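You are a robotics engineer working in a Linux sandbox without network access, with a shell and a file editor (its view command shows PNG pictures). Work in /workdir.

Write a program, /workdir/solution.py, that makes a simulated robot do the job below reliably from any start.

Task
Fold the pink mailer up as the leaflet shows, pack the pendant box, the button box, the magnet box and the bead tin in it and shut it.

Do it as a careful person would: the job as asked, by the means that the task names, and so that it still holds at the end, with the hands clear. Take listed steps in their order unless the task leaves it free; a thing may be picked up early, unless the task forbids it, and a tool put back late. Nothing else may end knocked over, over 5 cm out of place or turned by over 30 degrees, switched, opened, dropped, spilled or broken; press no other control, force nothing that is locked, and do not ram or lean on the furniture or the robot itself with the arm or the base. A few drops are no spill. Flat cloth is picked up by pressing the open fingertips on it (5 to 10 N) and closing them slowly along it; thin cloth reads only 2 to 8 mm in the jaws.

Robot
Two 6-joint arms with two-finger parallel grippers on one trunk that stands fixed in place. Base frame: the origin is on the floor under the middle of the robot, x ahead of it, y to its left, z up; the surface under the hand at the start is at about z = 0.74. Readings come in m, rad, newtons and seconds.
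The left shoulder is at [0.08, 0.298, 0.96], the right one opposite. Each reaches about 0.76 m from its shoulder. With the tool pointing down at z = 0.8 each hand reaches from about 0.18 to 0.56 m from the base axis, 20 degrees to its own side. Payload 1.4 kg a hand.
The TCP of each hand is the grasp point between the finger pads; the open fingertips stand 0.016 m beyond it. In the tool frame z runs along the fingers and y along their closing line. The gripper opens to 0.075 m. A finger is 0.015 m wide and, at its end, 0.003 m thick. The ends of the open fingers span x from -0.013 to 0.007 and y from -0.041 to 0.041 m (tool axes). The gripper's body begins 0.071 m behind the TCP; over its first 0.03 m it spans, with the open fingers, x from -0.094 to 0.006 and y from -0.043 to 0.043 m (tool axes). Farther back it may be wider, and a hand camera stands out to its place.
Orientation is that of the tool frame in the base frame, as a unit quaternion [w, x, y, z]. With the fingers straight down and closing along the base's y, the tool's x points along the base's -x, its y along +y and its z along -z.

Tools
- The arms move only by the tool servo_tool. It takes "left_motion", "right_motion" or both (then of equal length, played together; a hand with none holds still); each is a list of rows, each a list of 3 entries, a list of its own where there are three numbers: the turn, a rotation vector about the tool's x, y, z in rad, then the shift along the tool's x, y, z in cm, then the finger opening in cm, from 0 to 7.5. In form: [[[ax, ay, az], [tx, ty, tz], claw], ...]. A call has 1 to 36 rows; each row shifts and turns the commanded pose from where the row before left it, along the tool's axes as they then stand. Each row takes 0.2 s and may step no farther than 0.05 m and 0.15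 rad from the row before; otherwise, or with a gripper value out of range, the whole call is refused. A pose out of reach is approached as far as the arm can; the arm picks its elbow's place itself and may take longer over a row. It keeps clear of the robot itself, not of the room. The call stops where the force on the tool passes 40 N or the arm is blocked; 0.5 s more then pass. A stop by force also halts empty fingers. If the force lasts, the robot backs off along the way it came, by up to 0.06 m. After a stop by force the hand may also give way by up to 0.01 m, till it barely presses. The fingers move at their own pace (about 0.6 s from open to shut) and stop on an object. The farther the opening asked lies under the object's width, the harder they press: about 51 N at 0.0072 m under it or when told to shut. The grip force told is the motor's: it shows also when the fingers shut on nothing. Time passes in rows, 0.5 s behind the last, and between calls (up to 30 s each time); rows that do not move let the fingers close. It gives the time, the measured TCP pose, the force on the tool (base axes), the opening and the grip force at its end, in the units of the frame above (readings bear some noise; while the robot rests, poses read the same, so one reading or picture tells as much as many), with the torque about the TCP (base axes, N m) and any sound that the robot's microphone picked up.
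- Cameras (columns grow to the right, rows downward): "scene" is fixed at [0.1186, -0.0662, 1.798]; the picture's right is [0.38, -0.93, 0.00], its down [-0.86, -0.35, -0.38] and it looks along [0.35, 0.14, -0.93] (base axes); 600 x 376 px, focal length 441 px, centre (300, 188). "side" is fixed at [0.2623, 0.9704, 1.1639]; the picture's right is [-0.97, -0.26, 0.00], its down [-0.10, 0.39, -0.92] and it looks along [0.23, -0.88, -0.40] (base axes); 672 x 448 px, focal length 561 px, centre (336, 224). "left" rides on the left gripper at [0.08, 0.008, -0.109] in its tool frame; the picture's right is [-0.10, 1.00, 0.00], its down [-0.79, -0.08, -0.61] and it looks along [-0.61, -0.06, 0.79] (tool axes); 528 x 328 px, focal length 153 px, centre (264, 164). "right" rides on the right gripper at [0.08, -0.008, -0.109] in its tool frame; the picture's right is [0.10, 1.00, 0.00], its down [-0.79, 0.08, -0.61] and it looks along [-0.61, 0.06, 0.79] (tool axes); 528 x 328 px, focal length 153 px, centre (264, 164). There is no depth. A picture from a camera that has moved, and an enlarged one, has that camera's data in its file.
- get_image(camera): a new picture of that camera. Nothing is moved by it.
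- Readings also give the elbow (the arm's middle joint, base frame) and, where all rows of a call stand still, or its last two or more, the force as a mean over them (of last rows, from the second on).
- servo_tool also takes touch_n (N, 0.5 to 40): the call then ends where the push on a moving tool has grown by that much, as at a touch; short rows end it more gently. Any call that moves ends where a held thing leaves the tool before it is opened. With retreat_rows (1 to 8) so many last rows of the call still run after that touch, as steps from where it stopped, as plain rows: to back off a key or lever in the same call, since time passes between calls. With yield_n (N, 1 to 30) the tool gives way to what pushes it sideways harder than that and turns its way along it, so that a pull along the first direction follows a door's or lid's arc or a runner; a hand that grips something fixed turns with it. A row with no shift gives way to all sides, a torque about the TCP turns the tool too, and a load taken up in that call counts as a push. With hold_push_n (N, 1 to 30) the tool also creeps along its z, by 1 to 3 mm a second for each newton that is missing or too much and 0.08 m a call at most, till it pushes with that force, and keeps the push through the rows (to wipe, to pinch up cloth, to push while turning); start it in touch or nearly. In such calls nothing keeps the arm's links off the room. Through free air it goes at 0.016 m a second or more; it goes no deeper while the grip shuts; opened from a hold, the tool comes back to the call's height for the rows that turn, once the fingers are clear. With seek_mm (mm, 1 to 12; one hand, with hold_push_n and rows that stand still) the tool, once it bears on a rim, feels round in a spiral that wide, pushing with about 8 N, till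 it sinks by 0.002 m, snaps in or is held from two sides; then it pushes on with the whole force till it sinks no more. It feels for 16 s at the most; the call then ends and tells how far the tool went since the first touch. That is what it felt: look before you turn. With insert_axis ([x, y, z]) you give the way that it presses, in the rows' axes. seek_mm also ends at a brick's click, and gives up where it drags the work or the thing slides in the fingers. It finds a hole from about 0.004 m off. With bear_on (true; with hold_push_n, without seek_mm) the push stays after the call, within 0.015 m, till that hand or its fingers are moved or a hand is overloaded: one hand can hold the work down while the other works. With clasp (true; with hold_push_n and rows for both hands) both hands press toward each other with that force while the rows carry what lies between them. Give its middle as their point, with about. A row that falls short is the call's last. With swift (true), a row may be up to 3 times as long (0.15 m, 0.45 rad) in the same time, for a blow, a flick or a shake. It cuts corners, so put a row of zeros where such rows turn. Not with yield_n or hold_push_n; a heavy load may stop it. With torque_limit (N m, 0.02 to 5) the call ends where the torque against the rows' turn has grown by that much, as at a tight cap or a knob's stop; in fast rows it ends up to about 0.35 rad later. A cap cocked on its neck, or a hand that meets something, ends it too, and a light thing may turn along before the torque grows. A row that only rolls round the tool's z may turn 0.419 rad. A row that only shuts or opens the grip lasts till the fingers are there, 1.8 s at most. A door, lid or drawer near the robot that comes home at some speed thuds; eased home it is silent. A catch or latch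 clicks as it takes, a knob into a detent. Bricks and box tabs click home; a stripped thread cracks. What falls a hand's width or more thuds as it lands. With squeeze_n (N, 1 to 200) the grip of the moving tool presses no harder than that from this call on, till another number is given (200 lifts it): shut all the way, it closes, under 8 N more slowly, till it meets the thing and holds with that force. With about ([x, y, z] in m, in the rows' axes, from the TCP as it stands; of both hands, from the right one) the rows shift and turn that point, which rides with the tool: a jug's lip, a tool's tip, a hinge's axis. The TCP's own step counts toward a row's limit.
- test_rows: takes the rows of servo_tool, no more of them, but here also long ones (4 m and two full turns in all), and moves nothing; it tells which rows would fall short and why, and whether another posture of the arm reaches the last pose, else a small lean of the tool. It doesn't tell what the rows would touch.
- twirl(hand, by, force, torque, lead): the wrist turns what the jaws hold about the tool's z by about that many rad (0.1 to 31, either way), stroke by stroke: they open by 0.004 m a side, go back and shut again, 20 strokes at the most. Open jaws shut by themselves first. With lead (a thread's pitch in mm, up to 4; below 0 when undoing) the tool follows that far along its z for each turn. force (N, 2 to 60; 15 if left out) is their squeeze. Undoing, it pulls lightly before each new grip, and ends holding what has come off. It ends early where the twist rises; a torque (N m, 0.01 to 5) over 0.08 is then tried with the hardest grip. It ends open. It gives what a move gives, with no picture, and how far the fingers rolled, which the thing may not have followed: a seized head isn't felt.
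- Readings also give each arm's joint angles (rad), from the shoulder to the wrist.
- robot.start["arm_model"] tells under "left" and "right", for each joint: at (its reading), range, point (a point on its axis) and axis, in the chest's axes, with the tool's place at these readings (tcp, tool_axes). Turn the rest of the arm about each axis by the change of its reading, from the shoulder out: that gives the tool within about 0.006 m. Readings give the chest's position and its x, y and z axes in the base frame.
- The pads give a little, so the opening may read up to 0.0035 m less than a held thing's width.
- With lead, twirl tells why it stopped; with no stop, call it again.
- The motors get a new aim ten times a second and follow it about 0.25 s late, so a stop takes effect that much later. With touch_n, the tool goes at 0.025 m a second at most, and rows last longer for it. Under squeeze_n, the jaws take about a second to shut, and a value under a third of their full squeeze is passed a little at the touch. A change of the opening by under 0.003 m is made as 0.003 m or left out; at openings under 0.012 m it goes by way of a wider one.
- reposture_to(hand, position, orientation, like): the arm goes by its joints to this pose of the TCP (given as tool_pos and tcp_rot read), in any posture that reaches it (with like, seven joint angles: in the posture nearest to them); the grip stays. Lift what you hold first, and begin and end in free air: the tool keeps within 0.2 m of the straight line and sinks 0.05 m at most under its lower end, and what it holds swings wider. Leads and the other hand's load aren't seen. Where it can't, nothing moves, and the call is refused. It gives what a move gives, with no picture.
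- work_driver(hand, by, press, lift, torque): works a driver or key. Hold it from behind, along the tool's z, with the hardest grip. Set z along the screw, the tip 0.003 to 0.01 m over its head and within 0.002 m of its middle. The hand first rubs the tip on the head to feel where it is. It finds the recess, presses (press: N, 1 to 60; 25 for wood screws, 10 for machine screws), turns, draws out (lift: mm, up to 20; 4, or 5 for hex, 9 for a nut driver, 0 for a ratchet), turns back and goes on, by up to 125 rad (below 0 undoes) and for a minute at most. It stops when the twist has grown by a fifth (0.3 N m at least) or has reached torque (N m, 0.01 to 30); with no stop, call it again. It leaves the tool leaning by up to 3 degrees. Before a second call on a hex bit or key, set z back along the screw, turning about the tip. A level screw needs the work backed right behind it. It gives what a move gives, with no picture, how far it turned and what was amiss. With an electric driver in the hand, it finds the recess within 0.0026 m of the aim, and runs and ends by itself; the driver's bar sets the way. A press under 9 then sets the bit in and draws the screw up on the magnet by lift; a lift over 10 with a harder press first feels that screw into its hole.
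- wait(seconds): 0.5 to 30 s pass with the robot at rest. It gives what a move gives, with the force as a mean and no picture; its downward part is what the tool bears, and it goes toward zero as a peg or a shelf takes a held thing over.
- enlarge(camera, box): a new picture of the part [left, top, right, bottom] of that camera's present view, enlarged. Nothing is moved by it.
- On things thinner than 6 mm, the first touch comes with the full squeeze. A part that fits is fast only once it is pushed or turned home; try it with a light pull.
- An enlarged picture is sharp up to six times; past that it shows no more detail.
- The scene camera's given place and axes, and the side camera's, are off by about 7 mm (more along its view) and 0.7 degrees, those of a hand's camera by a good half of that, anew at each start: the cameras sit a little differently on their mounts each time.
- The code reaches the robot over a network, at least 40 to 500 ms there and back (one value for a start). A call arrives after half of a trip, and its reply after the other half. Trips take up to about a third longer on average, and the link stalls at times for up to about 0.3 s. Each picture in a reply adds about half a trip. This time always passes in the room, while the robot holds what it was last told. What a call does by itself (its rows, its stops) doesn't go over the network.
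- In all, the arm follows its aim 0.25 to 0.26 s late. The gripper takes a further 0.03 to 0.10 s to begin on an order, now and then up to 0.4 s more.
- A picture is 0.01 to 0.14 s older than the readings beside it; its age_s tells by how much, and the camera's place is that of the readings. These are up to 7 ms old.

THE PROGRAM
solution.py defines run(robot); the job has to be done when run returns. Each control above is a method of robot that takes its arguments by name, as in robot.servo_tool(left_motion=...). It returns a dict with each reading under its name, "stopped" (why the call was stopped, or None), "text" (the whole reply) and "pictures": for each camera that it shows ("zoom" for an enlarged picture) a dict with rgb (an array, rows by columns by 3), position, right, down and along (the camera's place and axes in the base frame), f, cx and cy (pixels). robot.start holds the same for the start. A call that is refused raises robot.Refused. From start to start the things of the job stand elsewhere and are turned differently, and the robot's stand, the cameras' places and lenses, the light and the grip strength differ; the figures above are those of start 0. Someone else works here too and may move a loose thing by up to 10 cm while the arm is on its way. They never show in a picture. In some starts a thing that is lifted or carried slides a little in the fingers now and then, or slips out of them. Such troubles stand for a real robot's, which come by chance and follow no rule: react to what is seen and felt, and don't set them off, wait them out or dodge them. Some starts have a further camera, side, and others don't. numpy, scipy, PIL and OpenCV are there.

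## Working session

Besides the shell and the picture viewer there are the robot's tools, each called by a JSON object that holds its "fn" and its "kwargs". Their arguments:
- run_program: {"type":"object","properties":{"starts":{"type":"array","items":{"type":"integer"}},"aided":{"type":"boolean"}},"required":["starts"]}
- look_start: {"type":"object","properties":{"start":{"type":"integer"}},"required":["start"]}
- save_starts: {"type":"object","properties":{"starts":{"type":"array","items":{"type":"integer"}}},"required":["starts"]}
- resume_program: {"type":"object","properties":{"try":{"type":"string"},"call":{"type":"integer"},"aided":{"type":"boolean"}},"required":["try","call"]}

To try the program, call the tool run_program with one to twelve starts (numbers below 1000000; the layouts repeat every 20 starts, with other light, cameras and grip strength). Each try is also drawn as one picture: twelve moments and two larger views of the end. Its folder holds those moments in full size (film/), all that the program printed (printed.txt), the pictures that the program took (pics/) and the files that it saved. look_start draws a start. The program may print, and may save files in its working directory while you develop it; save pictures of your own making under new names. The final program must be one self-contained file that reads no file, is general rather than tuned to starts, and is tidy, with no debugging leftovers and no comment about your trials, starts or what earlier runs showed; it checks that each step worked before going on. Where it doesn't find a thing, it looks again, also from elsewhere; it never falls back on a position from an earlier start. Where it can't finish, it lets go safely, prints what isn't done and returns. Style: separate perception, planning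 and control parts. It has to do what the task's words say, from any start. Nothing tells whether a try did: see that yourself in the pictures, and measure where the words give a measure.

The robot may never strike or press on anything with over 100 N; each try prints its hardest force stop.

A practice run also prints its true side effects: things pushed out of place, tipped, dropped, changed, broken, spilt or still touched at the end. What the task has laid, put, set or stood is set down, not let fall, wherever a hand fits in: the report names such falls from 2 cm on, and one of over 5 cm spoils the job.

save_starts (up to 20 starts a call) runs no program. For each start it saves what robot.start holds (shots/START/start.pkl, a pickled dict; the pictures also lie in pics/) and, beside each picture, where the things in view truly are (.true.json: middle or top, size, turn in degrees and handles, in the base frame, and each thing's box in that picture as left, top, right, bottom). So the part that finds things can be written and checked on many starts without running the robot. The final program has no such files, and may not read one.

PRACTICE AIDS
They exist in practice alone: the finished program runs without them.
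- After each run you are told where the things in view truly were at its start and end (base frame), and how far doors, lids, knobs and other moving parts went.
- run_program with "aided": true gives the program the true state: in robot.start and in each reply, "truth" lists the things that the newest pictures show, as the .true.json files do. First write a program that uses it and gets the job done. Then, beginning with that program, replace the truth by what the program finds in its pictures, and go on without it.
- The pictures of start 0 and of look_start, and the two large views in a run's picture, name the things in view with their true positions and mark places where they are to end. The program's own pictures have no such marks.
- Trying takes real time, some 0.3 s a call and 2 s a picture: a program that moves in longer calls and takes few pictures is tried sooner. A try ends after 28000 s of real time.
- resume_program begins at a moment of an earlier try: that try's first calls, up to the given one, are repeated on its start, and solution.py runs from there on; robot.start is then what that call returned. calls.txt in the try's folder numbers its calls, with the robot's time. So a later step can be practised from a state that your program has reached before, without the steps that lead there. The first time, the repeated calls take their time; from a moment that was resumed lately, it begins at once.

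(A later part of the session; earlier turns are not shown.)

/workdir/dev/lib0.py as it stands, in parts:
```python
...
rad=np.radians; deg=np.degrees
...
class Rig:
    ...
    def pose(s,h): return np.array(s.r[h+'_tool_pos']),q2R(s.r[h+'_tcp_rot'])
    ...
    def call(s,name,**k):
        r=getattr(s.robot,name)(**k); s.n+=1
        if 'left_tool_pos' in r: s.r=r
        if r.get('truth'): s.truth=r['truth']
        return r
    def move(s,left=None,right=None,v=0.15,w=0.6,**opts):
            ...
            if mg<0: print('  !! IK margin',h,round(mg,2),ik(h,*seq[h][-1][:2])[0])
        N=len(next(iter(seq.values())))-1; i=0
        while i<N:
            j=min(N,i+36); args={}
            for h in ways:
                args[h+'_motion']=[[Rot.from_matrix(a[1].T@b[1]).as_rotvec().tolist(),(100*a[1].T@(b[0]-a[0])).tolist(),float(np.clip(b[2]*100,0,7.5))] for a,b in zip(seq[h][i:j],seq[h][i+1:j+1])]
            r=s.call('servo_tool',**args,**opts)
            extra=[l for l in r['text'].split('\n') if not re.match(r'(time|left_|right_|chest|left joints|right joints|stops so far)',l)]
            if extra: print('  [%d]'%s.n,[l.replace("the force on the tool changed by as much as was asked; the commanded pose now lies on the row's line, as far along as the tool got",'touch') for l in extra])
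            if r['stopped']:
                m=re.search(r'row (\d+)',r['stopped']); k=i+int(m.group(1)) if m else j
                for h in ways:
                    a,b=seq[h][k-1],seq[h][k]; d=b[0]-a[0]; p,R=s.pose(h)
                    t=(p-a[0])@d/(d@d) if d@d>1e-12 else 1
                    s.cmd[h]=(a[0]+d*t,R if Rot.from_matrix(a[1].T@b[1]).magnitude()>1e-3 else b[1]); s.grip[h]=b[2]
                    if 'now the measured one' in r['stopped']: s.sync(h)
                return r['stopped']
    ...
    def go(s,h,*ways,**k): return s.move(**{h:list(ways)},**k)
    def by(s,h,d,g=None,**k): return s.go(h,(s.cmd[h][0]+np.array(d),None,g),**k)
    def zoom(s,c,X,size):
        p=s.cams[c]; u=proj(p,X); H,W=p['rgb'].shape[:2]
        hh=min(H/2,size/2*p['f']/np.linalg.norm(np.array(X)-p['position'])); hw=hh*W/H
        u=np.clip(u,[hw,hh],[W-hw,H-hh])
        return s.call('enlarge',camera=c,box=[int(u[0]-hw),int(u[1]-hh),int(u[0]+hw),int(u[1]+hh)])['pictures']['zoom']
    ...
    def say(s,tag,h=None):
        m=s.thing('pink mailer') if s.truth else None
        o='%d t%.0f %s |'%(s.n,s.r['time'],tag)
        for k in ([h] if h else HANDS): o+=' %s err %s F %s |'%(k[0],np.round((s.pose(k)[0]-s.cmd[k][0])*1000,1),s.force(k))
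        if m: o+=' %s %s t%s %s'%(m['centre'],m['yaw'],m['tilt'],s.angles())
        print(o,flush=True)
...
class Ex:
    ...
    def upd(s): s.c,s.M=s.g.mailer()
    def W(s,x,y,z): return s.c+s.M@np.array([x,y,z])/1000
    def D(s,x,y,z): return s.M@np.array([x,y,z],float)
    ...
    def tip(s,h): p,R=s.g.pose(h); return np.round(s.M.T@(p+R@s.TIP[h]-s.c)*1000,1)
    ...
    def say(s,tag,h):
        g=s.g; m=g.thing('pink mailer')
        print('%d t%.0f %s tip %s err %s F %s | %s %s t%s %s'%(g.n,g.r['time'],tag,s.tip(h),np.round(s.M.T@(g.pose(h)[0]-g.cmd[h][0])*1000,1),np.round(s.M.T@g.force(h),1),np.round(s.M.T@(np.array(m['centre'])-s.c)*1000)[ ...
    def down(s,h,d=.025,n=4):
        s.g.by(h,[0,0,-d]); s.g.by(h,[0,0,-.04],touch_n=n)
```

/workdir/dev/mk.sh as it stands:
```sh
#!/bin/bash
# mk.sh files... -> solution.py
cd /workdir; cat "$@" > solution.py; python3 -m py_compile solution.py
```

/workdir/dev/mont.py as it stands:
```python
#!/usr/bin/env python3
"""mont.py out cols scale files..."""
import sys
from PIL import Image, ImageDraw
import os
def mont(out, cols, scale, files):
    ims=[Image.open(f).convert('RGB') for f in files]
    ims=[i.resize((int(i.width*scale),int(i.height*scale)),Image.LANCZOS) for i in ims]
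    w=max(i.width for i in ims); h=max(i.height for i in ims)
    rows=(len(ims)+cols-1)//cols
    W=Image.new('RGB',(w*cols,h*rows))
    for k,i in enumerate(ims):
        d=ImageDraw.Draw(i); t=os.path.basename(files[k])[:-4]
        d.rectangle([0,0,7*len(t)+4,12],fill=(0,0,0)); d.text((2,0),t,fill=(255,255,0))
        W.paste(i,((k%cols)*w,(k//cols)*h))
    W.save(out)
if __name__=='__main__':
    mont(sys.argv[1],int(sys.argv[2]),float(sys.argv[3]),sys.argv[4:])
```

```bash
cd /workdir; python3 - <<'EOF'
s=open('dev/lib0.py').read()
s=s.replace("if extra: print('  [%d]'","if extra and not (len(extra)==1 and 'changed by as much' in extra[0]): print('  [%d]'")
s+='''    def P(s,X,z,x,w=0,f=0):
        R=s.R(z,x); return s.W(*X)-R@[.002,f*w/2,.016],R,w
    def set(s,h,f=0,w=0): s.TIP[h]=np.array([.002,f*w/2,.016])
    def press(s,h,mm=8): s.g.by(h,[0,0,-mm/1000],v=.03)
    def ang(s,n):
        return next((t['now'] for t in s.g.truth if 'now' in t and ''.join(w[0] for w in t['name'].split()[2:]).upper()==n),None)
def startno(): return int(re.search(r'start(\\d+)',os.getcwd()).group(1))
def tn(a): return np.tan(rad(a))
def sn(a): return np.sin(rad(a))
def cs(a): return np.cos(rad(a))
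'''
open('dev/lib0.py','w').write(s)
EOF
cat > dev/e2.py <<'EOF'
def run(robot):
    var=startno()//20
    e=Ex(robot); g=e.g; push=[16,24][var%2]; X=-25
    Lp=lambda y,z,t: e.P((X,y,z),(0,tn(t),-1),(-1,0,0),.05,-1); e.set('left',-1,.05)
    g.move(right=[e.P((30,0,45),(-.6,0,-1),(0,-1,0))],left=[Lp(-140,40,7)],v=.2)
    e.down('right'); e.down('left'); z0=e.tip('left')[2]; e.say('touch','left')
    e.press('right'); e.say('press','right')
    g.by('left',e.D(0,(11+push)/1000,0),v=.03); e.say('edge','left')
    for a in (10,20,30,40,50):
        r=77-push*(1-a/120)
        g.go('left',Lp(-51.5-r*cs(a),z0+(77-(77-r)*.25)*sn(a),7+a*.4),v=.05); e.say('lift %d'%a,'left')
    g.zoom('side',e.W(0,-85,20),.25)
    g.by('left',e.D(0,-.06,0.0),v=.1); e.say('off','left'); e.say('hold','right')
    g.zoom('side',e.W(0,-85,20),.25)
    if e.ang('FW')<8: return
    g.by('right',[0,0,.03]); g.go('right',e.P((105,-20,35),(-.6,0,-1),(0,-1,0))); e.down('right'); e.press('right')
    e.set('left'); X=0
    def Q(a,r=58): return e.P((X-15,-51.5-r*cs(a)-4*sn(a),max(4,1.5+r*sn(a)-4*cs(a))),(0,tn(np.interp(a,[40,90,130,170],[55,50,30,10])),-1),(-1,0,0),0)
    g.go('left',e.P((-15,-150,25),(0,tn(55),-1),(-1,0,0)),e.P((-15,-150,5),(0,tn(55),-1),(-1,0,0)),Q(5,70))
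    lo=5
    for a in (45,70,90,110,130,150,165,180):
        g.go('left',*[Q(b) for b in list(np.arange(lo,a,15))+[a]],v=.1); e.say('at %d'%a,'left')
        if a in(90,180): g.zoom('side',e.W(0,-55,30),.25)
        lo=max(5,(a-15)*.55-25)
        g.go('left',*[Q(b) for b in list(np.arange(a,lo,-15))+[lo]],v=.1); e.say('   off','left')
    g.call('wait',seconds=20); e.say('wait','left')
EOF
dev/mk.sh dev/lib0.py dev/e2.py
```

```text
(no output)
```

{"fn": "run_program", "kwargs": {"starts": [16,36], "aided": true}}

```text
start 16: the program ran to its end; ended at 21 s after 15 calls; force stops 0; side effects: order box is still touched; picture: runs/018_start16/film.png
truly, at the start (base frame, m): pink mailer middle [0.384, 0.004, 0.741], turned -94.0 degrees; pendant box middle [0.564, 0.199, 0.748], turned 64.0 degrees; pink mailer inside top [0.388, 0.003, 0.743], turned -94.0 degrees; button box middle [0.535, 0.317, 0.748], turned 130.0 degrees; magnet box middle [0.49, -0.245, 0.748], turned 169.0 degrees; bead tin middle [0.35, -0.351, 0.748], turned 58.0 degrees; pink mailer left inner wall middle [0.396, 0.208, 0.741], turned to 0.0 degrees (shut 90.0, open 0.0); pink mailer left wall top middle [0.394, 0.167, 0.741], turned to 0.0 degrees (shut 90.0, open 0.0); pink mailer right inner wall middle [0.371, -0.201, 0.741], turned to 0.0 degrees (shut 90.0, open 0.0); pink mailer left front ear middle [0.302, 0.112, 0.741], turned to -0.0 degrees (shut 90.0, open 0.0); pink mailer left outer wall middle [0.391, 0.125, 0.741], turned to -0.0 degrees (shut 90.0, open 0.0); pink mailer right wall top middle [0.374, -0.16, 0.741], turned to 0.0 degrees (shut 90.0, open 0.0)
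truly, at the end (base frame, m): pink mailer middle [0.391, 0.007, 0.741], turned -96.0 degrees; pendant box middle [0.564, 0.199, 0.748], turned 64.0 degrees; pink mailer inside top [0.394, 0.007, 0.743], turned -96.0 degrees; button box middle [0.535, 0.317, 0.748], turned 130.0 degrees; magnet box middle [0.49, -0.245, 0.748], turned 169.0 degrees; bead tin middle [0.35, -0.351, 0.748], turned 58.0 degrees; pink mailer right outer wall middle [0.377, -0.114, 0.741], turned to 0.0 degrees (shut 90.0, open 0.0); pink mailer front wall middle [0.301, 0.017, 0.742], turned to 0.5 degrees (shut 90.0, open 0.0); pink mailer back wall middle [0.48, -0.003, 0.741], turned to 0.0 degrees (shut 90.0, open 0.0); pink mailer right back ear middle [0.467, -0.105, 0.742], turned to 0.0 degrees (shut 90.0, open 0.0); pink mailer right front ear middle [0.291, -0.086, 0.742], turned to 0.0 degrees (shut 90.0, open 0.0); pink mailer left front ear middle [0.314, 0.119, 0.742], turned to 0.0 degrees (shut 90.0, open 0.0); pink mailer right wall top middle [0.373, -0.156, 0.742], turned to -0.0 degrees (shut 90.0, open 0.0); pink mailer left outer wall middle [0.404, 0.128, 0.741], turned to 0.0 degrees (shut 90.0, open 0.0); pink mailer left back ear middle [0.49, 0.1, 0.742], turned to 0.0 degrees (shut 90.0, open 0.0); pink mailer right inner wall middle [0.368, -0.197, 0.742], turned to -0.0 degrees (shut 90.0, open 0.0)
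truly, parts that move: pink mailer left inner wall turns from 90 (shut) to 0 (open) degrees: 0 at the start, 0 to 0 on the way, 0 at the end; pink mailer left wall top turns from 90 (shut) to 0 (open) degrees: 0 at the start, 0 to 0 on the way, 0 at the end; pink mailer right inner wall turns from 90 (shut) to 0 (open) degrees: 0 at the start, 0 to 0 on the way, -0 at the end; pink mailer left front ear turns from 90 (shut) to 0 (open) degrees: -0 at the start, -0 to -0 on the way, 0 at the end; pink mailer left outer wall turns from 90 (shut) to 0 (open) degrees: -0 at the start, -0 to -0 on the way, 0 at the end; pink mailer right wall top turns from 90 (shut) to 0 (open) degrees: 0 at the start, 0 to 0 on the way, -0 at the end; pink mailer front wall turns from 90 (shut) to 0 (open) degrees: -0 at the start, -0 to 0.7 on the way, 0.5 at the end; pink mailer right outer wall turns from 90 (shut) to 0 (open) degrees: -0 at the start, -0 to -0 on the way, 0 at the end
5 t9 touch tip [ -24.4 -139.3    1. ] err [0.5 0.7 0. ] F [ 1. -0.  3.] | [0. 0.] -94.0 t0 
6 t11 press tip [26.8 -1.8  5.9] err [-2.9 -1.6  6.2] F [ 4.2 -0.9  9.1] | [-1. -0.] -94.0 t0 
7 t13 edge tip [ -30.9 -125.7    1.7] err [ -5.9 -11.7  -0.5] F [-2.8 -3.9  2.2] | [-3.  5.] -96.0 t0 FW=0.7
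8 t14 lift 10 tip [ -26.2 -114.9   12.3] err [-1.3 -1.6 -1.8] F [-0.1 -0.8 -0.7] | [-3.  7.] -96.0 t0 FW=0.5
9 t15 lift 20 tip [ -24.2 -109.8   25.5] err [ 0.7  1.7 -0.9] F [ 0.8  0.3 -0.9] | [-3.  7.] -96.0 t0 FW=0.5
10 t16 lift 30 tip [ -24.2 -106.2   37.1] err [ 0.8  1.7 -1. ] F [ 1.2  1.  -0.7] | [-3.  7.] -96.0 t0 FW=0.5
11 t18 lift 40 tip [ -24.7 -101.6   47.2] err [ 0.2  1.  -1.7] F [ 1.   0.1 -0.6] | [-3.  7.] -96.0 t0 FW=0.5
12 t19 lift 50 tip [-24.4 -94.5  57.4] err [ 0.6  0.6 -0.9] F [ 1.5  0.9 -1.3] | [-3.  7.] -96.0 t0 FW=0.5
14 t21 off tip [ -23.1 -152.8   56.6] err [ 1.9  2.3 -1.6] F [ 0.9  0.7 -0.9] | [-3.  7.] -96.0 t0 FW=0.5
14 t21 hold tip [24.5  1.7  6.2] err [-5.   1.7  6.4] F [ 2.5 -0.3  7.3] | [-3.  7.] -96.0 t0 FW=0.5

start 36: the program ran to its end; ended at 18 s after 15 calls; force stops 0; side effects: order box is still touched; picture: runs/018_start36/film.png
truly, at the start (base frame, m): pink mailer middle [0.384, 0.004, 0.741], turned -94.0 degrees; pendant box middle [0.564, 0.199, 0.748], turned 64.0 degrees; pink mailer inside top [0.388, 0.003, 0.743], turned -94.0 degrees; button box middle [0.535, 0.317, 0.748], turned 130.0 degrees; magnet box middle [0.49, -0.245, 0.748], turned 169.0 degrees; bead tin middle [0.35, -0.351, 0.748], turned 58.0 degrees; pink mailer left front ear middle [0.302, 0.112, 0.741], turned to -0.0 degrees (shut 90.0, open 0.0); pink mailer right front ear middle [0.289, -0.094, 0.741], turned to -0.0 degrees (shut 90.0, open 0.0); pink mailer right outer wall middle [0.376, -0.118, 0.741], turned to -0.0 degrees (shut 90.0, open 0.0); pink mailer right wall top middle [0.374, -0.16, 0.741], turned to 0.0 degrees (shut 90.0, open 0.0); pink mailer left outer wall middle [0.391, 0.125, 0.741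], turned to -0.0 degrees (shut 90.0, open 0.0); pink mailer front wall middle [0.294, 0.009, 0.741], turned to -0.0 degrees (shut 90.0, open 0.0); pink mailer right inner wall middle [0.371, -0.201, 0.741], turned to 0.0 degrees (shut 90.0, open 0.0); pink mailer left wall top middle [0.394, 0.167, 0.741], turned to 0.0 degrees (shut 90.0, open 0.0); pink mailer left inner wall middle [0.396, 0.208, 0.741], turned to 0.0 degrees (shut 90.0, open 0.0); pink mailer right back ear middle [0.466, -0.104, 0.741], turned to 0.0 degrees (shut 90.0, open 0.0)
truly, at the end (base frame, m): pink mailer middle [0.394, 0.006, 0.741], turned -97.0 degrees; pendant box middle [0.564, 0.199, 0.748], turned 64.0 degrees; pink mailer inside top [0.398, 0.006, 0.743], turned -97.0 degrees; button box middle [0.535, 0.317, 0.748], turned 130.0 degrees; magnet box middle [0.49, -0.245, 0.748], turned 169.0 degrees; bead tin middle [0.35, -0.351, 0.748], turned 58.0 degrees; pink mailer right outer wall middle [0.379, -0.115, 0.741], turned to 0.0 degrees (shut 90.0, open 0.0); pink mailer front wall middle [0.305, 0.017, 0.742], turned to 0.4 degrees (shut 90.0, open 0.0); pink mailer back wall middle [0.483, -0.005, 0.741], turned to -0.0 degrees (shut 90.0, open 0.0); pink mailer right back ear middle [0.469, -0.107, 0.742], turned to 0.0 degrees (shut 90.0, open 0.0); pink mailer right front ear middle [0.293, -0.085, 0.742], turned to 0.0 degrees (shut 90.0, open 0.0); pink mailer left front ear middle [0.318, 0.119, 0.742], turned to 0.0 degrees (shut 90.0, open 0.0); pink mailer right wall top middle [0.374, -0.156, 0.742], turned to 0.0 degrees (shut 90.0, open 0.0); pink mailer left outer wall middle [0.408, 0.127, 0.742], turned to 0.0 degrees (shut 90.0, open 0.0); pink mailer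 left back ear middle [0.494, 0.098, 0.742], turned to 0.0 degrees (shut 90.0, open 0.0); pink mailer right inner wall middle [0.369, -0.197, 0.742], turned to 0.0 degrees (shut 90.0, open 0.0)
truly, parts that move: pink mailer left front ear turns from 90 (shut) to 0 (open) degrees: -0 at the start, -0 to -0 on the way, 0 at the end; pink mailer right front ear turns from 90 (shut) to 0 (open) degrees: -0 at the start, -0 to -0 on the way, 0 at the end; pink mailer right outer wall turns from 90 (shut) to 0 (open) degrees: -0 at the start, -0 to -0 on the way, 0 at the end; pink mailer right wall top turns from 90 (shut) to 0 (open) degrees: 0 at the start, 0 to 0 on the way, 0 at the end; pink mailer left outer wall turns from 90 (shut) to 0 (open) degrees: -0 at the start, -0 to -0 on the way, 0 at the end; pink mailer front wall turns from 90 (shut) to 0 (open) degrees: -0 at the start, -0 to 0.7 on the way, 0.4 at the end; pink mailer right inner wall turns from 90 (shut) to 0 (open) degrees: 0 at the start, 0 to 0 on the way, 0 at the end; pink mailer left wall top turns from 90 (shut) to 0 (open) degrees: 0 at the start, 0 to 0 on the way, 0 at the end
5 t8 touch tip [ -25.2 -140.7    1. ] err [-0.2 -0.7  0. ] F [1.2 1.2 1.9] | [0. 0.] -94.0 t0 
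6 t9 press tip [27.8 -0.9  6.1] err [-1.9 -0.8  6. ] F [ 2.9 -0.6  8.1] | [0. 0.] -94.0 t0 
7 t11 edge tip [ -34.  -120.9    2.4] err [ -8.7 -14.8  -0.2] F [-2.4 -4.9  0. ] | [-3.  9.] -97.0 t0 FW=0.7
8 t12 lift 10 tip [ -26.4 -109.4   12.2] err [-1.5 -3.4 -1.5] F [ 1.1  0.2 -0.6] | [-3. 10.] -97.0 t0 FW=0.4
9 t13 lift 20 tip [ -25.6 -106.2   25. ] err [-0.5 -1.1 -0.8] F [ 2.5  2.5 -0.7] | [-3. 10.] -97.0 t0 FW=0.4
10 t14 lift 30 tip [ -26.2 -103.8   36.6] err [-1.1 -1.1 -0.7] F [ 1.4 -0.   0.2] | [-3. 10.] -97.0 t0 FW=0.4
11 t15 lift 40 tip [-25.7 -99.2  47.3] err [-0.6 -1.  -0.6] F [-0.6  0.8  0.1] | [-3. 10.] -97.0 t0 FW=0.4
12 t16 lift 50 tip [-25.5 -93.5  56. ] err [-0.5 -1.3 -1.4] F [ 1.9  0.7 -0.3] | [-3. 10.] -97.0 t0 FW=0.4
14 t18 off tip [ -24.9 -152.1   56.4] err [ 0.1 -0.  -0.9] F [1.6 0.3 0.3] | [-3. 10.] -97.0 t0 FW=0.4
14 t18 hold tip [24.9  4.   6.2] err [-4.6  4.   6. ] F [1.8 0.4 7.6] | [-3. 10.] -97.0 t0 FW=0.4
```

```bash
cd /workdir; cat >> dev/lib0.py <<'EOF'
import builtins
def print(*a,**k):
    with open('log.txt','a') as f: builtins.print(*a,file=f)
EOF
cat > dev/e2.py <<'EOF'
def run(robot):
    var=startno()//20
    e=Ex(robot); g=e.g; X=-22
    Lp=lambda y,z,t: e.P((X,y,z),(0,tn(t),-1),(-1,0,0),.06,-1); e.set('left',-1,.06)
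    g.move(right=[e.P((0,35,45),(-.5,0,-1),(0,-1,0))],left=[Lp(-140,40,7)],v=.2)
    e.down('right'); zr=g.pose('right')[0].copy(); Rr=g.cmd['right'][1]
    for t0,push,rot in [[(4,12,0),(4,18,0),(4,18,.5),(4,26,.5)],[(9,12,0),(9,18,0),(9,18,.5),(9,26,.5)]][var%2]:
        print('try',t0,push,rot); e.upd()
        g.go('right',(zr,Rr)); g.go('left',Lp(-140,30,t0)); e.down('left',.018); z0=e.tip('left')[2]; e.say('touch','left')
        g.go('right',(zr-[0,0,.018],Rr),v=.04); e.say('press','right')
        g.go('left',Lp(-138,z0-3,t0),Lp(-128.8+push,z0-3,t0),v=.04); e.say('edge','left')
        if push==18 and rot==0: g.zoom('side',e.W(X,-128,5),.04)
        for a in (5,12,25,45):
            r=77-push*(1-a/120)
            g.go('left',Lp(-51.5-r*cs(a),z0+(77-(77-r)*.25)*sn(a),t0+a*rot),v=.08); e.say('lift %d'%a,'left')
            if e.ang('FW')<1.5 and a>5: break
        g.by('left',e.D(0,-.06,0.0),v=.1); e.say('off','left')
        if e.ang('FW')>8: break
    else: return
    g.by('right',[0,0,.05]); g.go('right',e.P((105,-20,35),(-.5,0,-1),(0,-1,0))); e.down('right'); e.press('right',16)
    e.set('left'); X=0
    def Q(a,r=58): return e.P((X-15,-51.5-r*cs(a)-4*sn(a),max(4,1.5+r*sn(a)-4*cs(a))),(0,tn(np.interp(a,[40,90,130,170],[55,50,30,10])),-1),(-1,0,0),0)
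    g.go('left',e.P((-15,-150,25),(0,tn(55),-1),(-1,0,0)),e.P((-15,-150,5),(0,tn(55),-1),(-1,0,0)),Q(5,70))
    lo=5
    for a in (45,70,90,110,130,150,165,180):
        g.go('left',*[Q(b) for b in list(np.arange(lo,a,15))+[a]],v=.1); e.say('at %d'%a,'left')
        if a in(90,180): g.zoom('side',e.W(0,-55,30),.25)
        lo=max(5,(a-15)*.55-25)
        g.go('left',*[Q(b) for b in list(np.arange(a,lo,-15))+[lo]],v=.1); e.say('   off','left')
    g.call('wait',seconds=20); e.say('wait','left')
EOF
dev/mk.sh dev/lib0.py dev/e2.py
```

```text
(no output)
```

{"fn": "run_program", "kwargs": {"starts": [16,36], "aided": true}}

```text
start 16: the program ran to its end; ended at 55 s after 40 calls; force stops 0; side effects: order box is still touched; picture: runs/019_start16/film.png
truly, at the start (base frame, m): pink mailer middle [0.384, 0.004, 0.741], turned -94.0 degrees; pendant box middle [0.564, 0.199, 0.748], turned 64.0 degrees; pink mailer inside top [0.388, 0.003, 0.743], turned -94.0 degrees; button box middle [0.535, 0.317, 0.748], turned 130.0 degrees; magnet box middle [0.49, -0.245, 0.748], turned 169.0 degrees; bead tin middle [0.35, -0.351, 0.748], turned 58.0 degrees; pink mailer left inner wall middle [0.396, 0.208, 0.741], turned to 0.0 degrees (shut 90.0, open 0.0); pink mailer left wall top middle [0.394, 0.167, 0.741], turned to 0.0 degrees (shut 90.0, open 0.0); pink mailer right inner wall middle [0.371, -0.201, 0.741], turned to 0.0 degrees (shut 90.0, open 0.0); pink mailer left front ear middle [0.302, 0.112, 0.741], turned to -0.0 degrees (shut 90.0, open 0.0); pink mailer left outer wall middle [0.391, 0.125, 0.741], turned to -0.0 degrees (shut 90.0, open 0.0); pink mailer right wall top middle [0.374, -0.16, 0.741], turned to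 0.0 degrees (shut 90.0, open 0.0)
truly, at the end (base frame, m): pink mailer middle [0.386, 0.015, 0.741], turned -93.0 degrees; pendant box middle [0.564, 0.199, 0.748], turned 64.0 degrees; pink mailer inside top [0.39, 0.015, 0.743], turned -93.0 degrees; button box middle [0.535, 0.317, 0.748], turned 130.0 degrees; magnet box middle [0.49, -0.245, 0.748], turned 169.0 degrees; bead tin middle [0.35, -0.351, 0.748], turned 58.0 degrees; pink mailer back wall middle [0.476, 0.01, 0.741], turned to 0.0 degrees (shut 90.0, open 0.0); pink mailer front wall middle [0.296, 0.02, 0.742], turned to 0.0 degrees (shut 90.0, open 0.0); pink mailer left front ear middle [0.303, 0.123, 0.742], turned to 0.1 degrees (shut 90.0, open 0.0); pink mailer right back ear middle [0.468, -0.092, 0.742], turned to 0.2 degrees (shut 90.0, open 0.0); pink mailer right outer wall middle [0.379, -0.106, 0.742], turned to 0.0 degrees (shut 90.0, open 0.0); pink mailer left back ear middle [0.48, 0.113, 0.742], turned to 0.0 degrees (shut 90.0, open 0.0); pink mailer left outer wall middle [0.392, 0.137, 0.742], turned to 0.0 degrees (shut 90.0, open 0.0); pink mailer right front ear middle [0.292, -0.083, 0.742], turned to 0.1 degrees (shut 90.0, open 0.0); pink mailer lid middle [0.564, 0.006, 0.741], turned to -0.0 degrees (shut 90.0, open 0.0); pink mailer right wall top middle [0.377, -0.148, 0.742], turned to -0.0 degrees (shut 90.0, open 0.0)
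truly, parts that move: pink mailer left inner wall turns from 90 (shut) to 0 (open) degrees: 0 at the start, 0 to 0 on the way, 0 at the end; pink mailer left wall top turns from 90 (shut) to 0 (open) degrees: 0 at the start, 0 to 0 on the way, 0 at the end; pink mailer right inner wall turns from 90 (shut) to 0 (open) degrees: 0 at the start, 0 to 0 on the way, 0 at the end; pink mailer left front ear turns from 90 (shut) to 0 (open) degrees: -0 at the start, -0 to 0.1 on the way, 0.1 at the end; pink mailer left outer wall turns from 90 (shut) to 0 (open) degrees: -0 at the start, -0 to 0.1 on the way, 0 at the end; pink mailer right wall top turns from 90 (shut) to 0 (open) degrees: 0 at the start, 0 to 0 on the way, -0 at the end; pink mailer front wall turns from 90 (shut) to 0 (open) degrees: -0 at the start, -0 to 0.1 on the way, 0 at the end; pink mailer back wall turns from 90 (shut) to 0 (open) degrees: -0 at the start, -0 to -0 on the way, 0 at the end

start 36: the program ran to its end; ended at 45 s after 40 calls; force stops 0; side effects: order box is still touched; picture: runs/019_start36/film.png
truly, at the start (base frame, m): pink mailer middle [0.384, 0.004, 0.741], turned -94.0 degrees; pendant box middle [0.564, 0.199, 0.748], turned 64.0 degrees; pink mailer inside top [0.388, 0.003, 0.743], turned -94.0 degrees; button box middle [0.535, 0.317, 0.748], turned 130.0 degrees; magnet box middle [0.49, -0.245, 0.748], turned 169.0 degrees; bead tin middle [0.35, -0.351, 0.748], turned 58.0 degrees; pink mailer left front ear middle [0.302, 0.112, 0.741], turned to -0.0 degrees (shut 90.0, open 0.0); pink mailer right front ear middle [0.289, -0.094, 0.741], turned to -0.0 degrees (shut 90.0, open 0.0); pink mailer right outer wall middle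 [0.376, -0.118, 0.741], turned to -0.0 degrees (shut 90.0, open 0.0); pink mailer right wall top middle [0.374, -0.16, 0.741], turned to 0.0 degrees (shut 90.0, open 0.0); pink mailer left outer wall middle [0.391, 0.125, 0.741], turned to -0.0 degrees (shut 90.0, open 0.0); pink mailer front wall middle [0.294, 0.009, 0.741], turned to -0.0 degrees (shut 90.0, open 0.0); pink mailer right inner wall middle [0.371, -0.201, 0.741], turned to 0.0 degrees (shut 90.0, open 0.0); pink mailer left wall top middle [0.394, 0.167, 0.741], turned to 0.0 degrees (shut 90.0, open 0.0); pink mailer left inner wall middle [0.396, 0.208, 0.741], turned to 0.0 degrees (shut 90.0, open 0.0); pink mailer right back ear middle [0.466, -0.104, 0.741], turned to 0.0 degrees (shut 90.0, open 0.0)
truly, at the end (base frame, m): pink mailer middle [0.393, 0.026, 0.741], turned -95.0 degrees; pendant box middle [0.564, 0.199, 0.748], turned 64.0 degrees; pink mailer inside top [0.397, 0.025, 0.743], turned -95.0 degrees; button box middle [0.535, 0.317, 0.748], turned 130.0 degrees; magnet box middle [0.49, -0.245, 0.748], turned 169.0 degrees; bead tin middle [0.35, -0.351, 0.748], turned 58.0 degrees; pink mailer back wall middle [0.483, 0.017, 0.741], turned to 0.0 degrees (shut 90.0, open 0.0); pink mailer front wall middle [0.304, 0.034, 0.742], turned to 0.7 degrees (shut 90.0, open 0.0); pink mailer right back ear middle [0.471, -0.085, 0.742], turned to 0.0 degrees (shut 90.0, open 0.0); pink mailer left front ear middle [0.315, 0.136, 0.742], turned to 0.0 degrees (shut 90.0, open 0.0); pink mailer right outer wall middle [0.381, -0.096, 0.742], turned to 0.0 degrees (shut 90.0, open 0.0); pink mailer left back ear middle [0.491, 0.12, 0.742], turned to 0.0 degrees (shut 90.0, open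 0.0); pink mailer right front ear middle [0.295, -0.068, 0.742], turned to 0.0 degrees (shut 90.0, open 0.0); pink mailer left outer wall middle [0.404, 0.147, 0.742], turned to 0.0 degrees (shut 90.0, open 0.0); pink mailer lid middle [0.571, 0.009, 0.741], turned to -0.0 degrees (shut 90.0, open 0.0); pink mailer right wall top middle [0.377, -0.138, 0.742], turned to 0.0 degrees (shut 90.0, open 0.0)
truly, parts that move: pink mailer left front ear turns from 90 (shut) to 0 (open) degrees: -0 at the start, -0 to -0 on the way, 0 at the end; pink mailer right front ear turns from 90 (shut) to 0 (open) degrees: -0 at the start, -0 to -0 on the way, 0 at the end; pink mailer right outer wall turns from 90 (shut) to 0 (open) degrees: -0 at the start, -0 to 0.1 on the way, 0 at the end; pink mailer right wall top turns from 90 (shut) to 0 (open) degrees: 0 at the start, 0 to 0 on the way, 0 at the end; pink mailer left outer wall turns from 90 (shut) to 0 (open) degrees: -0 at the start, -0 to 0.1 on the way, 0 at the end; pink mailer front wall turns from 90 (shut) to 0 (open) degrees: -0 at the start, -0 to 3.6 on the way, 0.7 at the end; pink mailer right inner wall turns from 90 (shut) to 0 (open) degrees: 0 at the start, 0 to 0 on the way, 0 at the end; pink mailer left wall top turns from 90 (shut) to 0 (open) degrees: 0 at the start, 0 to 0 on the way, 0 at the end
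```

```bash
cd /workdir; cat runs/019_start*/log.txt
```

```text
try 4 12 0
7 t11 touch tip [ -25.6 -142.4    0.9] err [-3.5 -2.2  0. ] F [ 0.3 -0.8  0.8] | [0. 0.] -94.0 t0 
8 t13 press tip [-5.9 30.6  3.8] err [-3.1 -1.2 14.1] F [ 8.2 -0.1 18.1] | [-2. -0.] -93.0 t0 
9 t14 edge tip [ -26.7 -139.4    4. ] err [ -5.1 -21.1   3.5] F [ 1.9 -9.5 12. ] | [-2. -0.] -93.0 t0 
10 t16 lift 5 tip [ -25.8 -123.7    6.5] err [-4.1 -6.5 -1.7] F [-0.1  0.6  0. ] | [-2. -0.] -93.0 t0 
11 t16 lift 12 tip [ -23.7 -119.6   14.6] err [-1.9 -3.  -2.2] F [ 0.4  0.6 -0.7] | [-2. -0.] -93.0 t0 
12 t18 off tip [ -24.4 -180.1   17.2] err [-2.4 -3.6  0.5] F [ 0.7  1.4 -0.6] | [-3. -0.] -93.0 t0 
try 4 18 0
16 t23 touch tip [ -24.6 -141.9    0.8] err [-2.8 -1.8  0. ] F [ 0.6 -0.1  1. ] | [0. 0.] -93.0 t0 
17 t24 press tip [-2.  29.1  3.8] err [-2.8 -2.7 14. ] F [ 9.1  0.9 20.8] | [0. 0.] -93.0 t0 
18 t26 edge tip [ -27.2 -137.     5.3] err [ -5.9 -24.4   4.4] F [ 2.3 -9.  12.2] | [-1.  1.] -93.0 t0 
20 t28 lift 5 tip [ -26.  -119.2    6.5] err [-4.3 -7.6 -1.6] F [ 0.5  0.  -0.9] | [-2.  1.] -93.0 t0 
21 t29 lift 12 tip [ -24.8 -116.4   14.3] err [-3.2 -5.  -2.3] F [ 0.3 -0.3 -1.5] | [-2.  1.] -93.0 t0 
22 t30 off tip [ -24.4 -173.4   16.8] err [-2.6 -2.1  0.3] F [1.6 1.1 0.3] | [-2.  1.] -93.0 t0 
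try 4 18 0.5
26 t35 touch tip [ -25.1 -141.2    1. ] err [-3.3 -1.   0. ] F [ 0.5 -0.8  0.9] | [0. 0.] -93.0 t0 
27 t37 press tip [-0.1 27.   4.1] err [-2.7 -3.9 14.2] F [ 9.3  0.1 19.8] | [-1. -0.] -93.0 t0 
28 t39 edge tip [ -27.1 -137.6    4.7] err [ -5.6 -25.    3.5] F [ 2.2 -9.7 16.8] | [-2. -0.] -93.0 t0 
29 t40 lift 5 tip [ -25.9 -118.1    5.3] err [-4.2 -6.6 -2.8] F [ 0.4  0.1 -0.8] | [-3. -0.] -93.0 t0 
30 t41 lift 12 tip [ -25.6 -114.4   14. ] err [-3.7 -3.  -2.7] F [-0.8 -0.9 -1.2] | [-3. -0.] -93.0 t0 
31 t42 off tip [ -26.  -174.4   13.8] err [-4.1 -3.  -2.9] F [ 2.1  0.9 -1.4] | [-3. -0.] -93.0 t0 
try 4 26 0.5
35 t48 touch tip [ -25.9 -142.4    0.9] err [-4.1 -2.2  0. ] F [2.1 1.1 2. ] | [0. 0.] -93.0 t0 
36 t49 press tip [ 0.3 25.7  4.2] err [-5.1 -5.1 14.2] F [ 9.1 -0.8 19.1] | [-2. -0.] -93.0 t0 
37 t51 edge tip [ -29.9 -127.7    5.1] err [ -8.4 -23.2   4.2] F [-0.2 -6.1  9. ] | [-2.  1.] -93.0 t0 
38 t52 lift 5 tip [ -26.5 -109.4    7.5] err [-4.9 -5.5 -0.3] F [ 1.5  2.  -1. ] | [-3.  1.] -93.0 t0 
39 t53 lift 12 tip [ -25.9 -107.8   16.4] err [-3.9 -3.6  0.3] F [ 1.8  0.9 -1.2] | [-3.  1.] -93.0 t0 
40 t54 off tip [ -25.5 -167.2   17.7] err [-3.5 -3.   1.6] F [ 1.6  1.3 -1. ] | [-3.  1.] -93.0 t0 
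try 9 12 0
7 t10 touch tip [ -25.2 -142.7    1. ] err [-3.  -2.4  0. ] F [1.2 1.1 3.8] | [0. 0.] -94.0 t0 
8 t11 press tip [-4.7 33.6  3.7] err [-2.6 -0.3 14. ] F [ 8.5 -0.6 20.6] | [-2. -0.] -94.0 t0 
9 t13 edge tip [ -27.5 -134.9   -0.2] err [ -5.7 -16.6  -0.4] F [ 0.2 -5.4  5.5] | [-3. -0.] -94.0 t0 
10 t14 lift 5 tip [ -28.2 -131.3    5.7] err [ -6.2 -13.3  -3.7] F [-0.9 -3.3 -1.9] | [-3. -0.] -94.0 t0 FW=3.2
11 t14 lift 12 tip [ -26.8 -122.6   15.7] err [-4.7 -5.7 -1.5] F [ 0.9  0.6 -1.1] | [-3. -0.] -94.0 t0 FW=0.4
12 t16 off tip [ -25.5 -179.    15.9] err [-3.3 -2.4 -1. ] F [-1.7 -0.2  0.4] | [-3. -0.] -94.0 t0 FW=0.4
try 9 18 0
16 t20 touch tip [ -24.7 -142.5    1. ] err [-2.6 -2.3  0. ] F [1.5 0.6 3.4] | [0. 0.] -94.0 t0 FW=0.4
17 t21 press tip [-2.7 33.   3.9] err [-3.4 -1.  14.1] F [ 8.  -0.9 18.9] | [-3. -0.] -94.0 t0 FW=0.4
18 t22 edge tip [ -27.4 -131.3   -0.2] err [ -5.5 -18.9  -0.5] F [ 1.2 -5.2  6.7] | [-3. -0.] -94.0 t0 
20 t23 lift 5 tip [ -27.9 -130.1    4.7] err [ -6.  -17.6  -4.8] F [-0.8 -2.7 -0.7] | [-4.  1.] -94.0 t0 FW=2.8
21 t24 lift 12 tip [ -25.7 -118.8   14.7] err [-3.7 -7.1 -2.5] F [-0.1  0.4 -1. ] | [-4.  1.] -94.0 t0 
22 t26 off tip [ -24.9 -174.3   15.6] err [-2.7 -3.  -1.1] F [ 2.3  1.2 -2.1] | [-4.  1.] -94.0 t0 
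try 9 18 0.5
26 t30 touch tip [ -25.3 -142.3    1. ] err [-3.3 -2.   0. ] F [0.4 0.7 2.1] | [0. 0.] -94.0 t0 
27 t31 press tip [-0.3 31.9  3.9] err [-4.9 -1.3 14. ] F [ 7.9 -0.3 18.2] | [-4.  1.] -94.0 t0 
28 t32 edge tip [ -27.8 -130.6    0.1] err [ -5.9 -18.2  -0.2] F [ 0.5 -4.3  5.3] | [-4.  1.] -94.0 t0 
29 t33 lift 5 tip [ -29.9 -128.9    6.2] err [ -7.9 -16.3  -3.3] F [-1.3 -2.5 -1.5] | [-6.  2.] -94.0 t0 FW=3.6
30 t34 lift 12 tip [ -28.2 -121.1   14. ] err [-6.1 -9.1 -3.3] F [ 1.4 -0.8  0. ] | [-6.  2.] -94.0 t0 
31 t35 off tip [ -24.7 -171.    16.6] err [-2.4  0.3  0. ] F [ 1.1  0.7 -1.2] | [-7.  2.] -94.0 t0 
try 9 26 0.5
35 t39 touch tip [ -26.  -139.     0.9] err [-3.9  1.1  0. ] F [-0.1  0.1  1.7] | [0. 0.] -94.0 t0 
36 t41 press tip [ 4.  30.1  4.2] err [-7.6 -1.5 14.1] F [ 6.9 -0.3 17.7] | [-4.  1.] -94.0 t0 
37 t42 edge tip [ -32.1 -125.4    0.9] err [-10.1 -20.7   0.1] F [ 0.1 -9.5  6.8] | [-6.  5.] -95.0 t0 
38 t43 lift 5 tip [ -28.5 -112.     5.9] err [-6.3 -7.7 -2.4] F [-0.5 -0.6 -0.5] | [-7.  5.] -95.0 t0 FW=0.7
39 t44 lift 12 tip [ -25.4 -104.1   15.3] err [-3.3  0.2 -0.8] F [ 1.9  2.  -1.7] | [-8.  5.] -95.0 t0 FW=0.7
40 t45 off tip [ -24.9 -164.3   16.3] err [-2.8 -0.   0.2] F [ 1.1  0.6 -0.6] | [-8.  5.] -95.0 t0 FW=0.7
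```

```bash
cd /workdir; python3 dev/mont.py pics/m.png 2 1 runs/019_start*/pics/*zoom.png; grep -h "lift\|edge\|touch" runs/01[01]_start*/printed.txt | cut -c1-170 | head -30
```

```text
(no output)
```

View /workdir/pics/m.png

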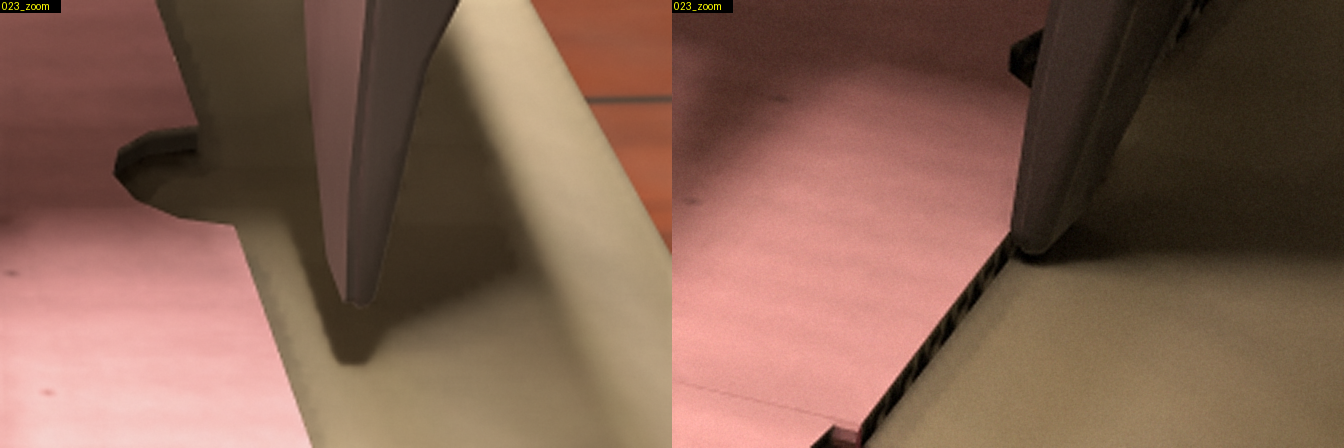

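```bash
cd /workdir; cat > dev/e2.py <<'EOF'
def run(robot):
    var=startno()//20
    e=Ex(robot); g=e.g; Y=-25; w=.05
    Lp=lambda x,z,t: e.P((x,Y,z),(tn(t),0,-1),(0,-1,0),w,f)
    f=int(-np.sign(e.R((.1,0,-1),(0,-1,0))[:,1]@e.D(1,0,0))); e.set('left',f,w); t0=12
    g.move(right=[e.P((40,Y,45),(-.35,0,-1),(0,-1,0))],left=[Lp(-255,40,t0)],v=.2)
    e.down('right'); zr=g.pose('right')[0].copy(); Rr=g.cmd['right'][1]
    e.down('left'); z0=e.tip('left')[2]; e.say('touch','left')
    g.go('right',(zr-[0,0,.018],Rr),v=.04); e.say('press','right')
    push=[14,18][var%2]
    g.go('left',Lp(-252,z0-1.5,t0),Lp(-241.5+push,z0-1.5,t0),v=.04); e.say('edge','left')
    A=lambda a:Lp(-83-(158-push*(1-a/90))*cs(a),z0+156*sn(a),t0+a*.6)
    if var%2==0:
        for a in (5,12,20,30,40,50): g.go('left',A(a),v=.08); e.say('lift %d'%a,'left')
    else: g.go('left',*[A(a) for a in (5,12,20,30,40,50)],v=.1); e.say('lift 50','left')
    g.zoom('side',e.W(-150,0,50),.25)
    g.by('left',e.D(-.08,0,0.0),v=.1); e.say('off','left')
    if e.ang('LOW')<5: return
    g.by('right',[0,0,.05]); g.go('right',e.P((135,0,35),(-.2,0,-1),(0,-1,0))); e.down('right'); e.press('right',16)
    e.set('left')
    def Q(a,r=60): return e.P((-83-r*cs(a)-4*sn(a),0,max(4,1.5+r*sn(a)-4*cs(a))),(tn(np.interp(a,[10,40,90,130,170],[62,58,50,25,0])),0,-1),(0,-1,0),0)
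    g.go('left',e.P((-265,0,25),(tn(62),0,-1),(0,-1,0)),e.P((-265,0,5),(tn(62),0,-1),(0,-1,0)),Q(2,140),Q(25,140),Q(35,100),Q(35,60)); e.say('under','left')
    lo=35
    for a in (50,70,90,110,130,150,165):
        g.go('left',*[Q(b) for b in list(np.arange(lo,a,15))+[a]],v=.1); e.say('at %d'%a,'left')
        if a in(90,165): g.zoom('side',e.W(-80,0,50),.35)
        lo=max(5,(a-15)*.55-20); r=lambda b:np.interp(b,[15,45],[130,60])
        g.go('left',*[Q(b,r(b)) for b in list(np.arange(a,lo,-15))+[lo]],v=.1); e.say('   off','left')
    g.call('wait',seconds=20); e.say('wait','left')
EOF
dev/mk.sh dev/lib0.py dev/e2.py
```

```text
(no output)
```

{"fn": "run_program", "kwargs": {"starts": [16,36], "aided": true}}

```text
start 16: the program ran to its end; ended at 22 s after 15 calls; force stops 0; side effects: order box is still touched; picture: runs/020_start16/film.png
truly, at the start (base frame, m): pink mailer middle [0.384, 0.004, 0.741], turned -94.0 degrees; pendant box middle [0.564, 0.199, 0.748], turned 64.0 degrees; pink mailer inside top [0.388, 0.003, 0.743], turned -94.0 degrees; button box middle [0.535, 0.317, 0.748], turned 130.0 degrees; magnet box middle [0.49, -0.245, 0.748], turned 169.0 degrees; bead tin middle [0.35, -0.351, 0.748], turned 58.0 degrees; pink mailer left inner wall middle [0.396, 0.208, 0.741], turned to 0.0 degrees (shut 90.0, open 0.0); pink mailer left wall top middle [0.394, 0.167, 0.741], turned to 0.0 degrees (shut 90.0, open 0.0); pink mailer right inner wall middle [0.371, -0.201, 0.741], turned to 0.0 degrees (shut 90.0, open 0.0); pink mailer left front ear middle [0.302, 0.112, 0.741], turned to -0.0 degrees (shut 90.0, open 0.0); pink mailer left outer wall middle [0.391, 0.125, 0.741], turned to -0.0 degrees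 (shut 90.0, open 0.0); pink mailer right wall top middle [0.374, -0.16, 0.741], turned to 0.0 degrees (shut 90.0, open 0.0)
truly, at the end (base frame, m): pink mailer middle [0.384, 0.004, 0.741], turned -94.0 degrees; pendant box middle [0.564, 0.199, 0.748], turned 64.0 degrees; pink mailer inside top [0.388, 0.004, 0.743], turned -94.0 degrees; button box middle [0.535, 0.317, 0.748], turned 130.0 degrees; magnet box middle [0.49, -0.245, 0.748], turned 169.0 degrees; bead tin middle [0.35, -0.351, 0.748], turned 58.0 degrees; pink mailer right outer wall middle [0.376, -0.117, 0.742], turned to 0.0 degrees (shut 90.0, open 0.0); pink mailer front wall middle [0.294, 0.01, 0.741], turned to 0.0 degrees (shut 90.0, open 0.0); pink mailer right front ear middle [0.289, -0.093, 0.742], turned to 0.0 degrees (shut 90.0, open 0.0); pink mailer back wall middle [0.474, -0.001, 0.741], turned to 0.0 degrees (shut 90.0, open 0.0); pink mailer right wall top middle [0.373, -0.159, 0.742], turned to -0.0 degrees (shut 90.0, open 0.0); pink mailer right back ear middle [0.466, -0.104, 0.742], turned to 0.0 degrees (shut 90.0, open 0.0); pink mailer left inner wall middle [0.396, 0.209, 0.742], turned to -0.2 degrees (shut 90.0, open 0.0); pink mailer right inner wall middle [0.371, -0.2, 0.742], turned to -0.0 degrees (shut 90.0, open 0.0); pink mailer left front ear middle [0.302, 0.112, 0.742], turned to 0.0 degrees (shut 90.0, open 0.0); pink mailer left outer wall middle [0.391, 0.126, 0.742], turned to 0.3 degrees (shut 90.0, open 0.0)
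truly, parts that move: pink mailer left inner wall turns from 90 (shut) to 0 (open) degrees: 0 at the start, -0.2 to 9.3 on the way, -0.2 at the end; pink mailer left wall top turns from 90 (shut) to 0 (open) degrees: 0 at the start, -0.4 to 9.9 on the way, -0.4 at the end; pink mailer right inner wall turns from 90 (shut) to 0 (open) degrees: 0 at the start, 0 to 0 on the way, -0 at the end; pink mailer left front ear turns from 90 (shut) to 0 (open) degrees: -0 at the start, -0 to -0 on the way, 0 at the end; pink mailer left outer wall turns from 90 (shut) to 0 (open) degrees: -0 at the start, -0 to 9.4 on the way, 0.3 at the end; pink mailer right wall top turns from 90 (shut) to 0 (open) degrees: 0 at the start, 0 to 0 on the way, -0 at the end; pink mailer right outer wall turns from 90 (shut) to 0 (open) degrees: -0 at the start, -0 to -0 on the way, 0 at the end; pink mailer front wall turns from 90 (shut) to 0 (open) degrees: -0 at the start, -0 to -0 on the way, 0 at the end

start 36: the program ran to its end; ended at 14 s after 10 calls; force stops 0; side effects: order box is still touched; picture: runs/020_start36/film.png
truly, at the start (base frame, m): pink mailer middle [0.384, 0.004, 0.741], turned -94.0 degrees; pendant box middle [0.564, 0.199, 0.748], turned 64.0 degrees; pink mailer inside top [0.388, 0.003, 0.743], turned -94.0 degrees; button box middle [0.535, 0.317, 0.748], turned 130.0 degrees; magnet box middle [0.49, -0.245, 0.748], turned 169.0 degrees; bead tin middle [0.35, -0.351, 0.748], turned 58.0 degrees; pink mailer left front ear middle [0.302, 0.112, 0.741], turned to -0.0 degrees (shut 90.0, open 0.0); pink mailer right front ear middle [0.289, -0.094, 0.741], turned to -0.0 degrees (shut 90.0, open 0.0); pink mailer right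 outer wall middle [0.376, -0.118, 0.741], turned to -0.0 degrees (shut 90.0, open 0.0); pink mailer right wall top middle [0.374, -0.16, 0.741], turned to 0.0 degrees (shut 90.0, open 0.0); pink mailer left outer wall middle [0.391, 0.125, 0.741], turned to -0.0 degrees (shut 90.0, open 0.0); pink mailer front wall middle [0.294, 0.009, 0.741], turned to -0.0 degrees (shut 90.0, open 0.0); pink mailer right inner wall middle [0.371, -0.201, 0.741], turned to 0.0 degrees (shut 90.0, open 0.0); pink mailer left wall top middle [0.394, 0.167, 0.741], turned to 0.0 degrees (shut 90.0, open 0.0); pink mailer left inner wall middle [0.396, 0.208, 0.741], turned to 0.0 degrees (shut 90.0, open 0.0); pink mailer right back ear middle [0.466, -0.104, 0.741], turned to 0.0 degrees (shut 90.0, open 0.0)
truly, at the end (base frame, m): pink mailer middle [0.384, 0.004, 0.741], turned -94.0 degrees; pendant box middle [0.564, 0.199, 0.748], turned 64.0 degrees; pink mailer inside top [0.388, 0.004, 0.743], turned -94.0 degrees; button box middle [0.535, 0.317, 0.748], turned 130.0 degrees; magnet box middle [0.49, -0.245, 0.748], turned 169.0 degrees; bead tin middle [0.35, -0.351, 0.748], turned 58.0 degrees; pink mailer right outer wall middle [0.376, -0.118, 0.741], turned to 0.0 degrees (shut 90.0, open 0.0); pink mailer front wall middle [0.294, 0.01, 0.741], turned to 0.0 degrees (shut 90.0, open 0.0); pink mailer right front ear middle [0.289, -0.093, 0.742], turned to 0.0 degrees (shut 90.0, open 0.0); pink mailer back wall middle [0.474, -0.002, 0.741], turned to 0.0 degrees (shut 90.0, open 0.0); pink mailer right wall top middle [0.374, -0.159, 0.742], turned to -0.0 degrees (shut 90.0, open 0.0); pink mailer right back ear middle [0.466, -0.104, 0.741], turned to 0.0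 degrees (shut 90.0, open 0.0); pink mailer left inner wall middle [0.396, 0.208, 0.742], turned to -1.5 degrees (shut 90.0, open 0.0); pink mailer right inner wall middle [0.371, -0.2, 0.742], turned to -0.0 degrees (shut 90.0, open 0.0); pink mailer left front ear middle [0.302, 0.112, 0.742], turned to 0.0 degrees (shut 90.0, open 0.0); pink mailer left outer wall middle [0.391, 0.126, 0.742], turned to 0.8 degrees (shut 90.0, open 0.0)
truly, parts that move: pink mailer left front ear turns from 90 (shut) to 0 (open) degrees: -0 at the start, -0 to -0 on the way, 0 at the end; pink mailer right front ear turns from 90 (shut) to 0 (open) degrees: -0 at the start, -0 to -0 on the way, 0 at the end; pink mailer right outer wall turns from 90 (shut) to 0 (open) degrees: -0 at the start, -0 to -0 on the way, 0 at the end; pink mailer right wall top turns from 90 (shut) to 0 (open) degrees: 0 at the start, 0 to 0 on the way, -0 at the end; pink mailer left outer wall turns from 90 (shut) to 0 (open) degrees: -0 at the start, -0 to 0.8 on the way, 0.8 at the end; pink mailer front wall turns from 90 (shut) to 0 (open) degrees: -0 at the start, -0 to -0 on the way, 0 at the end; pink mailer right inner wall turns from 90 (shut) to 0 (open) degrees: 0 at the start, 0 to 0 on the way, -0 at the end; pink mailer left wall top turns from 90 (shut) to 0 (open) degrees: 0 at the start, -0.1 to 0 on the way, -0.1 at the end
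```

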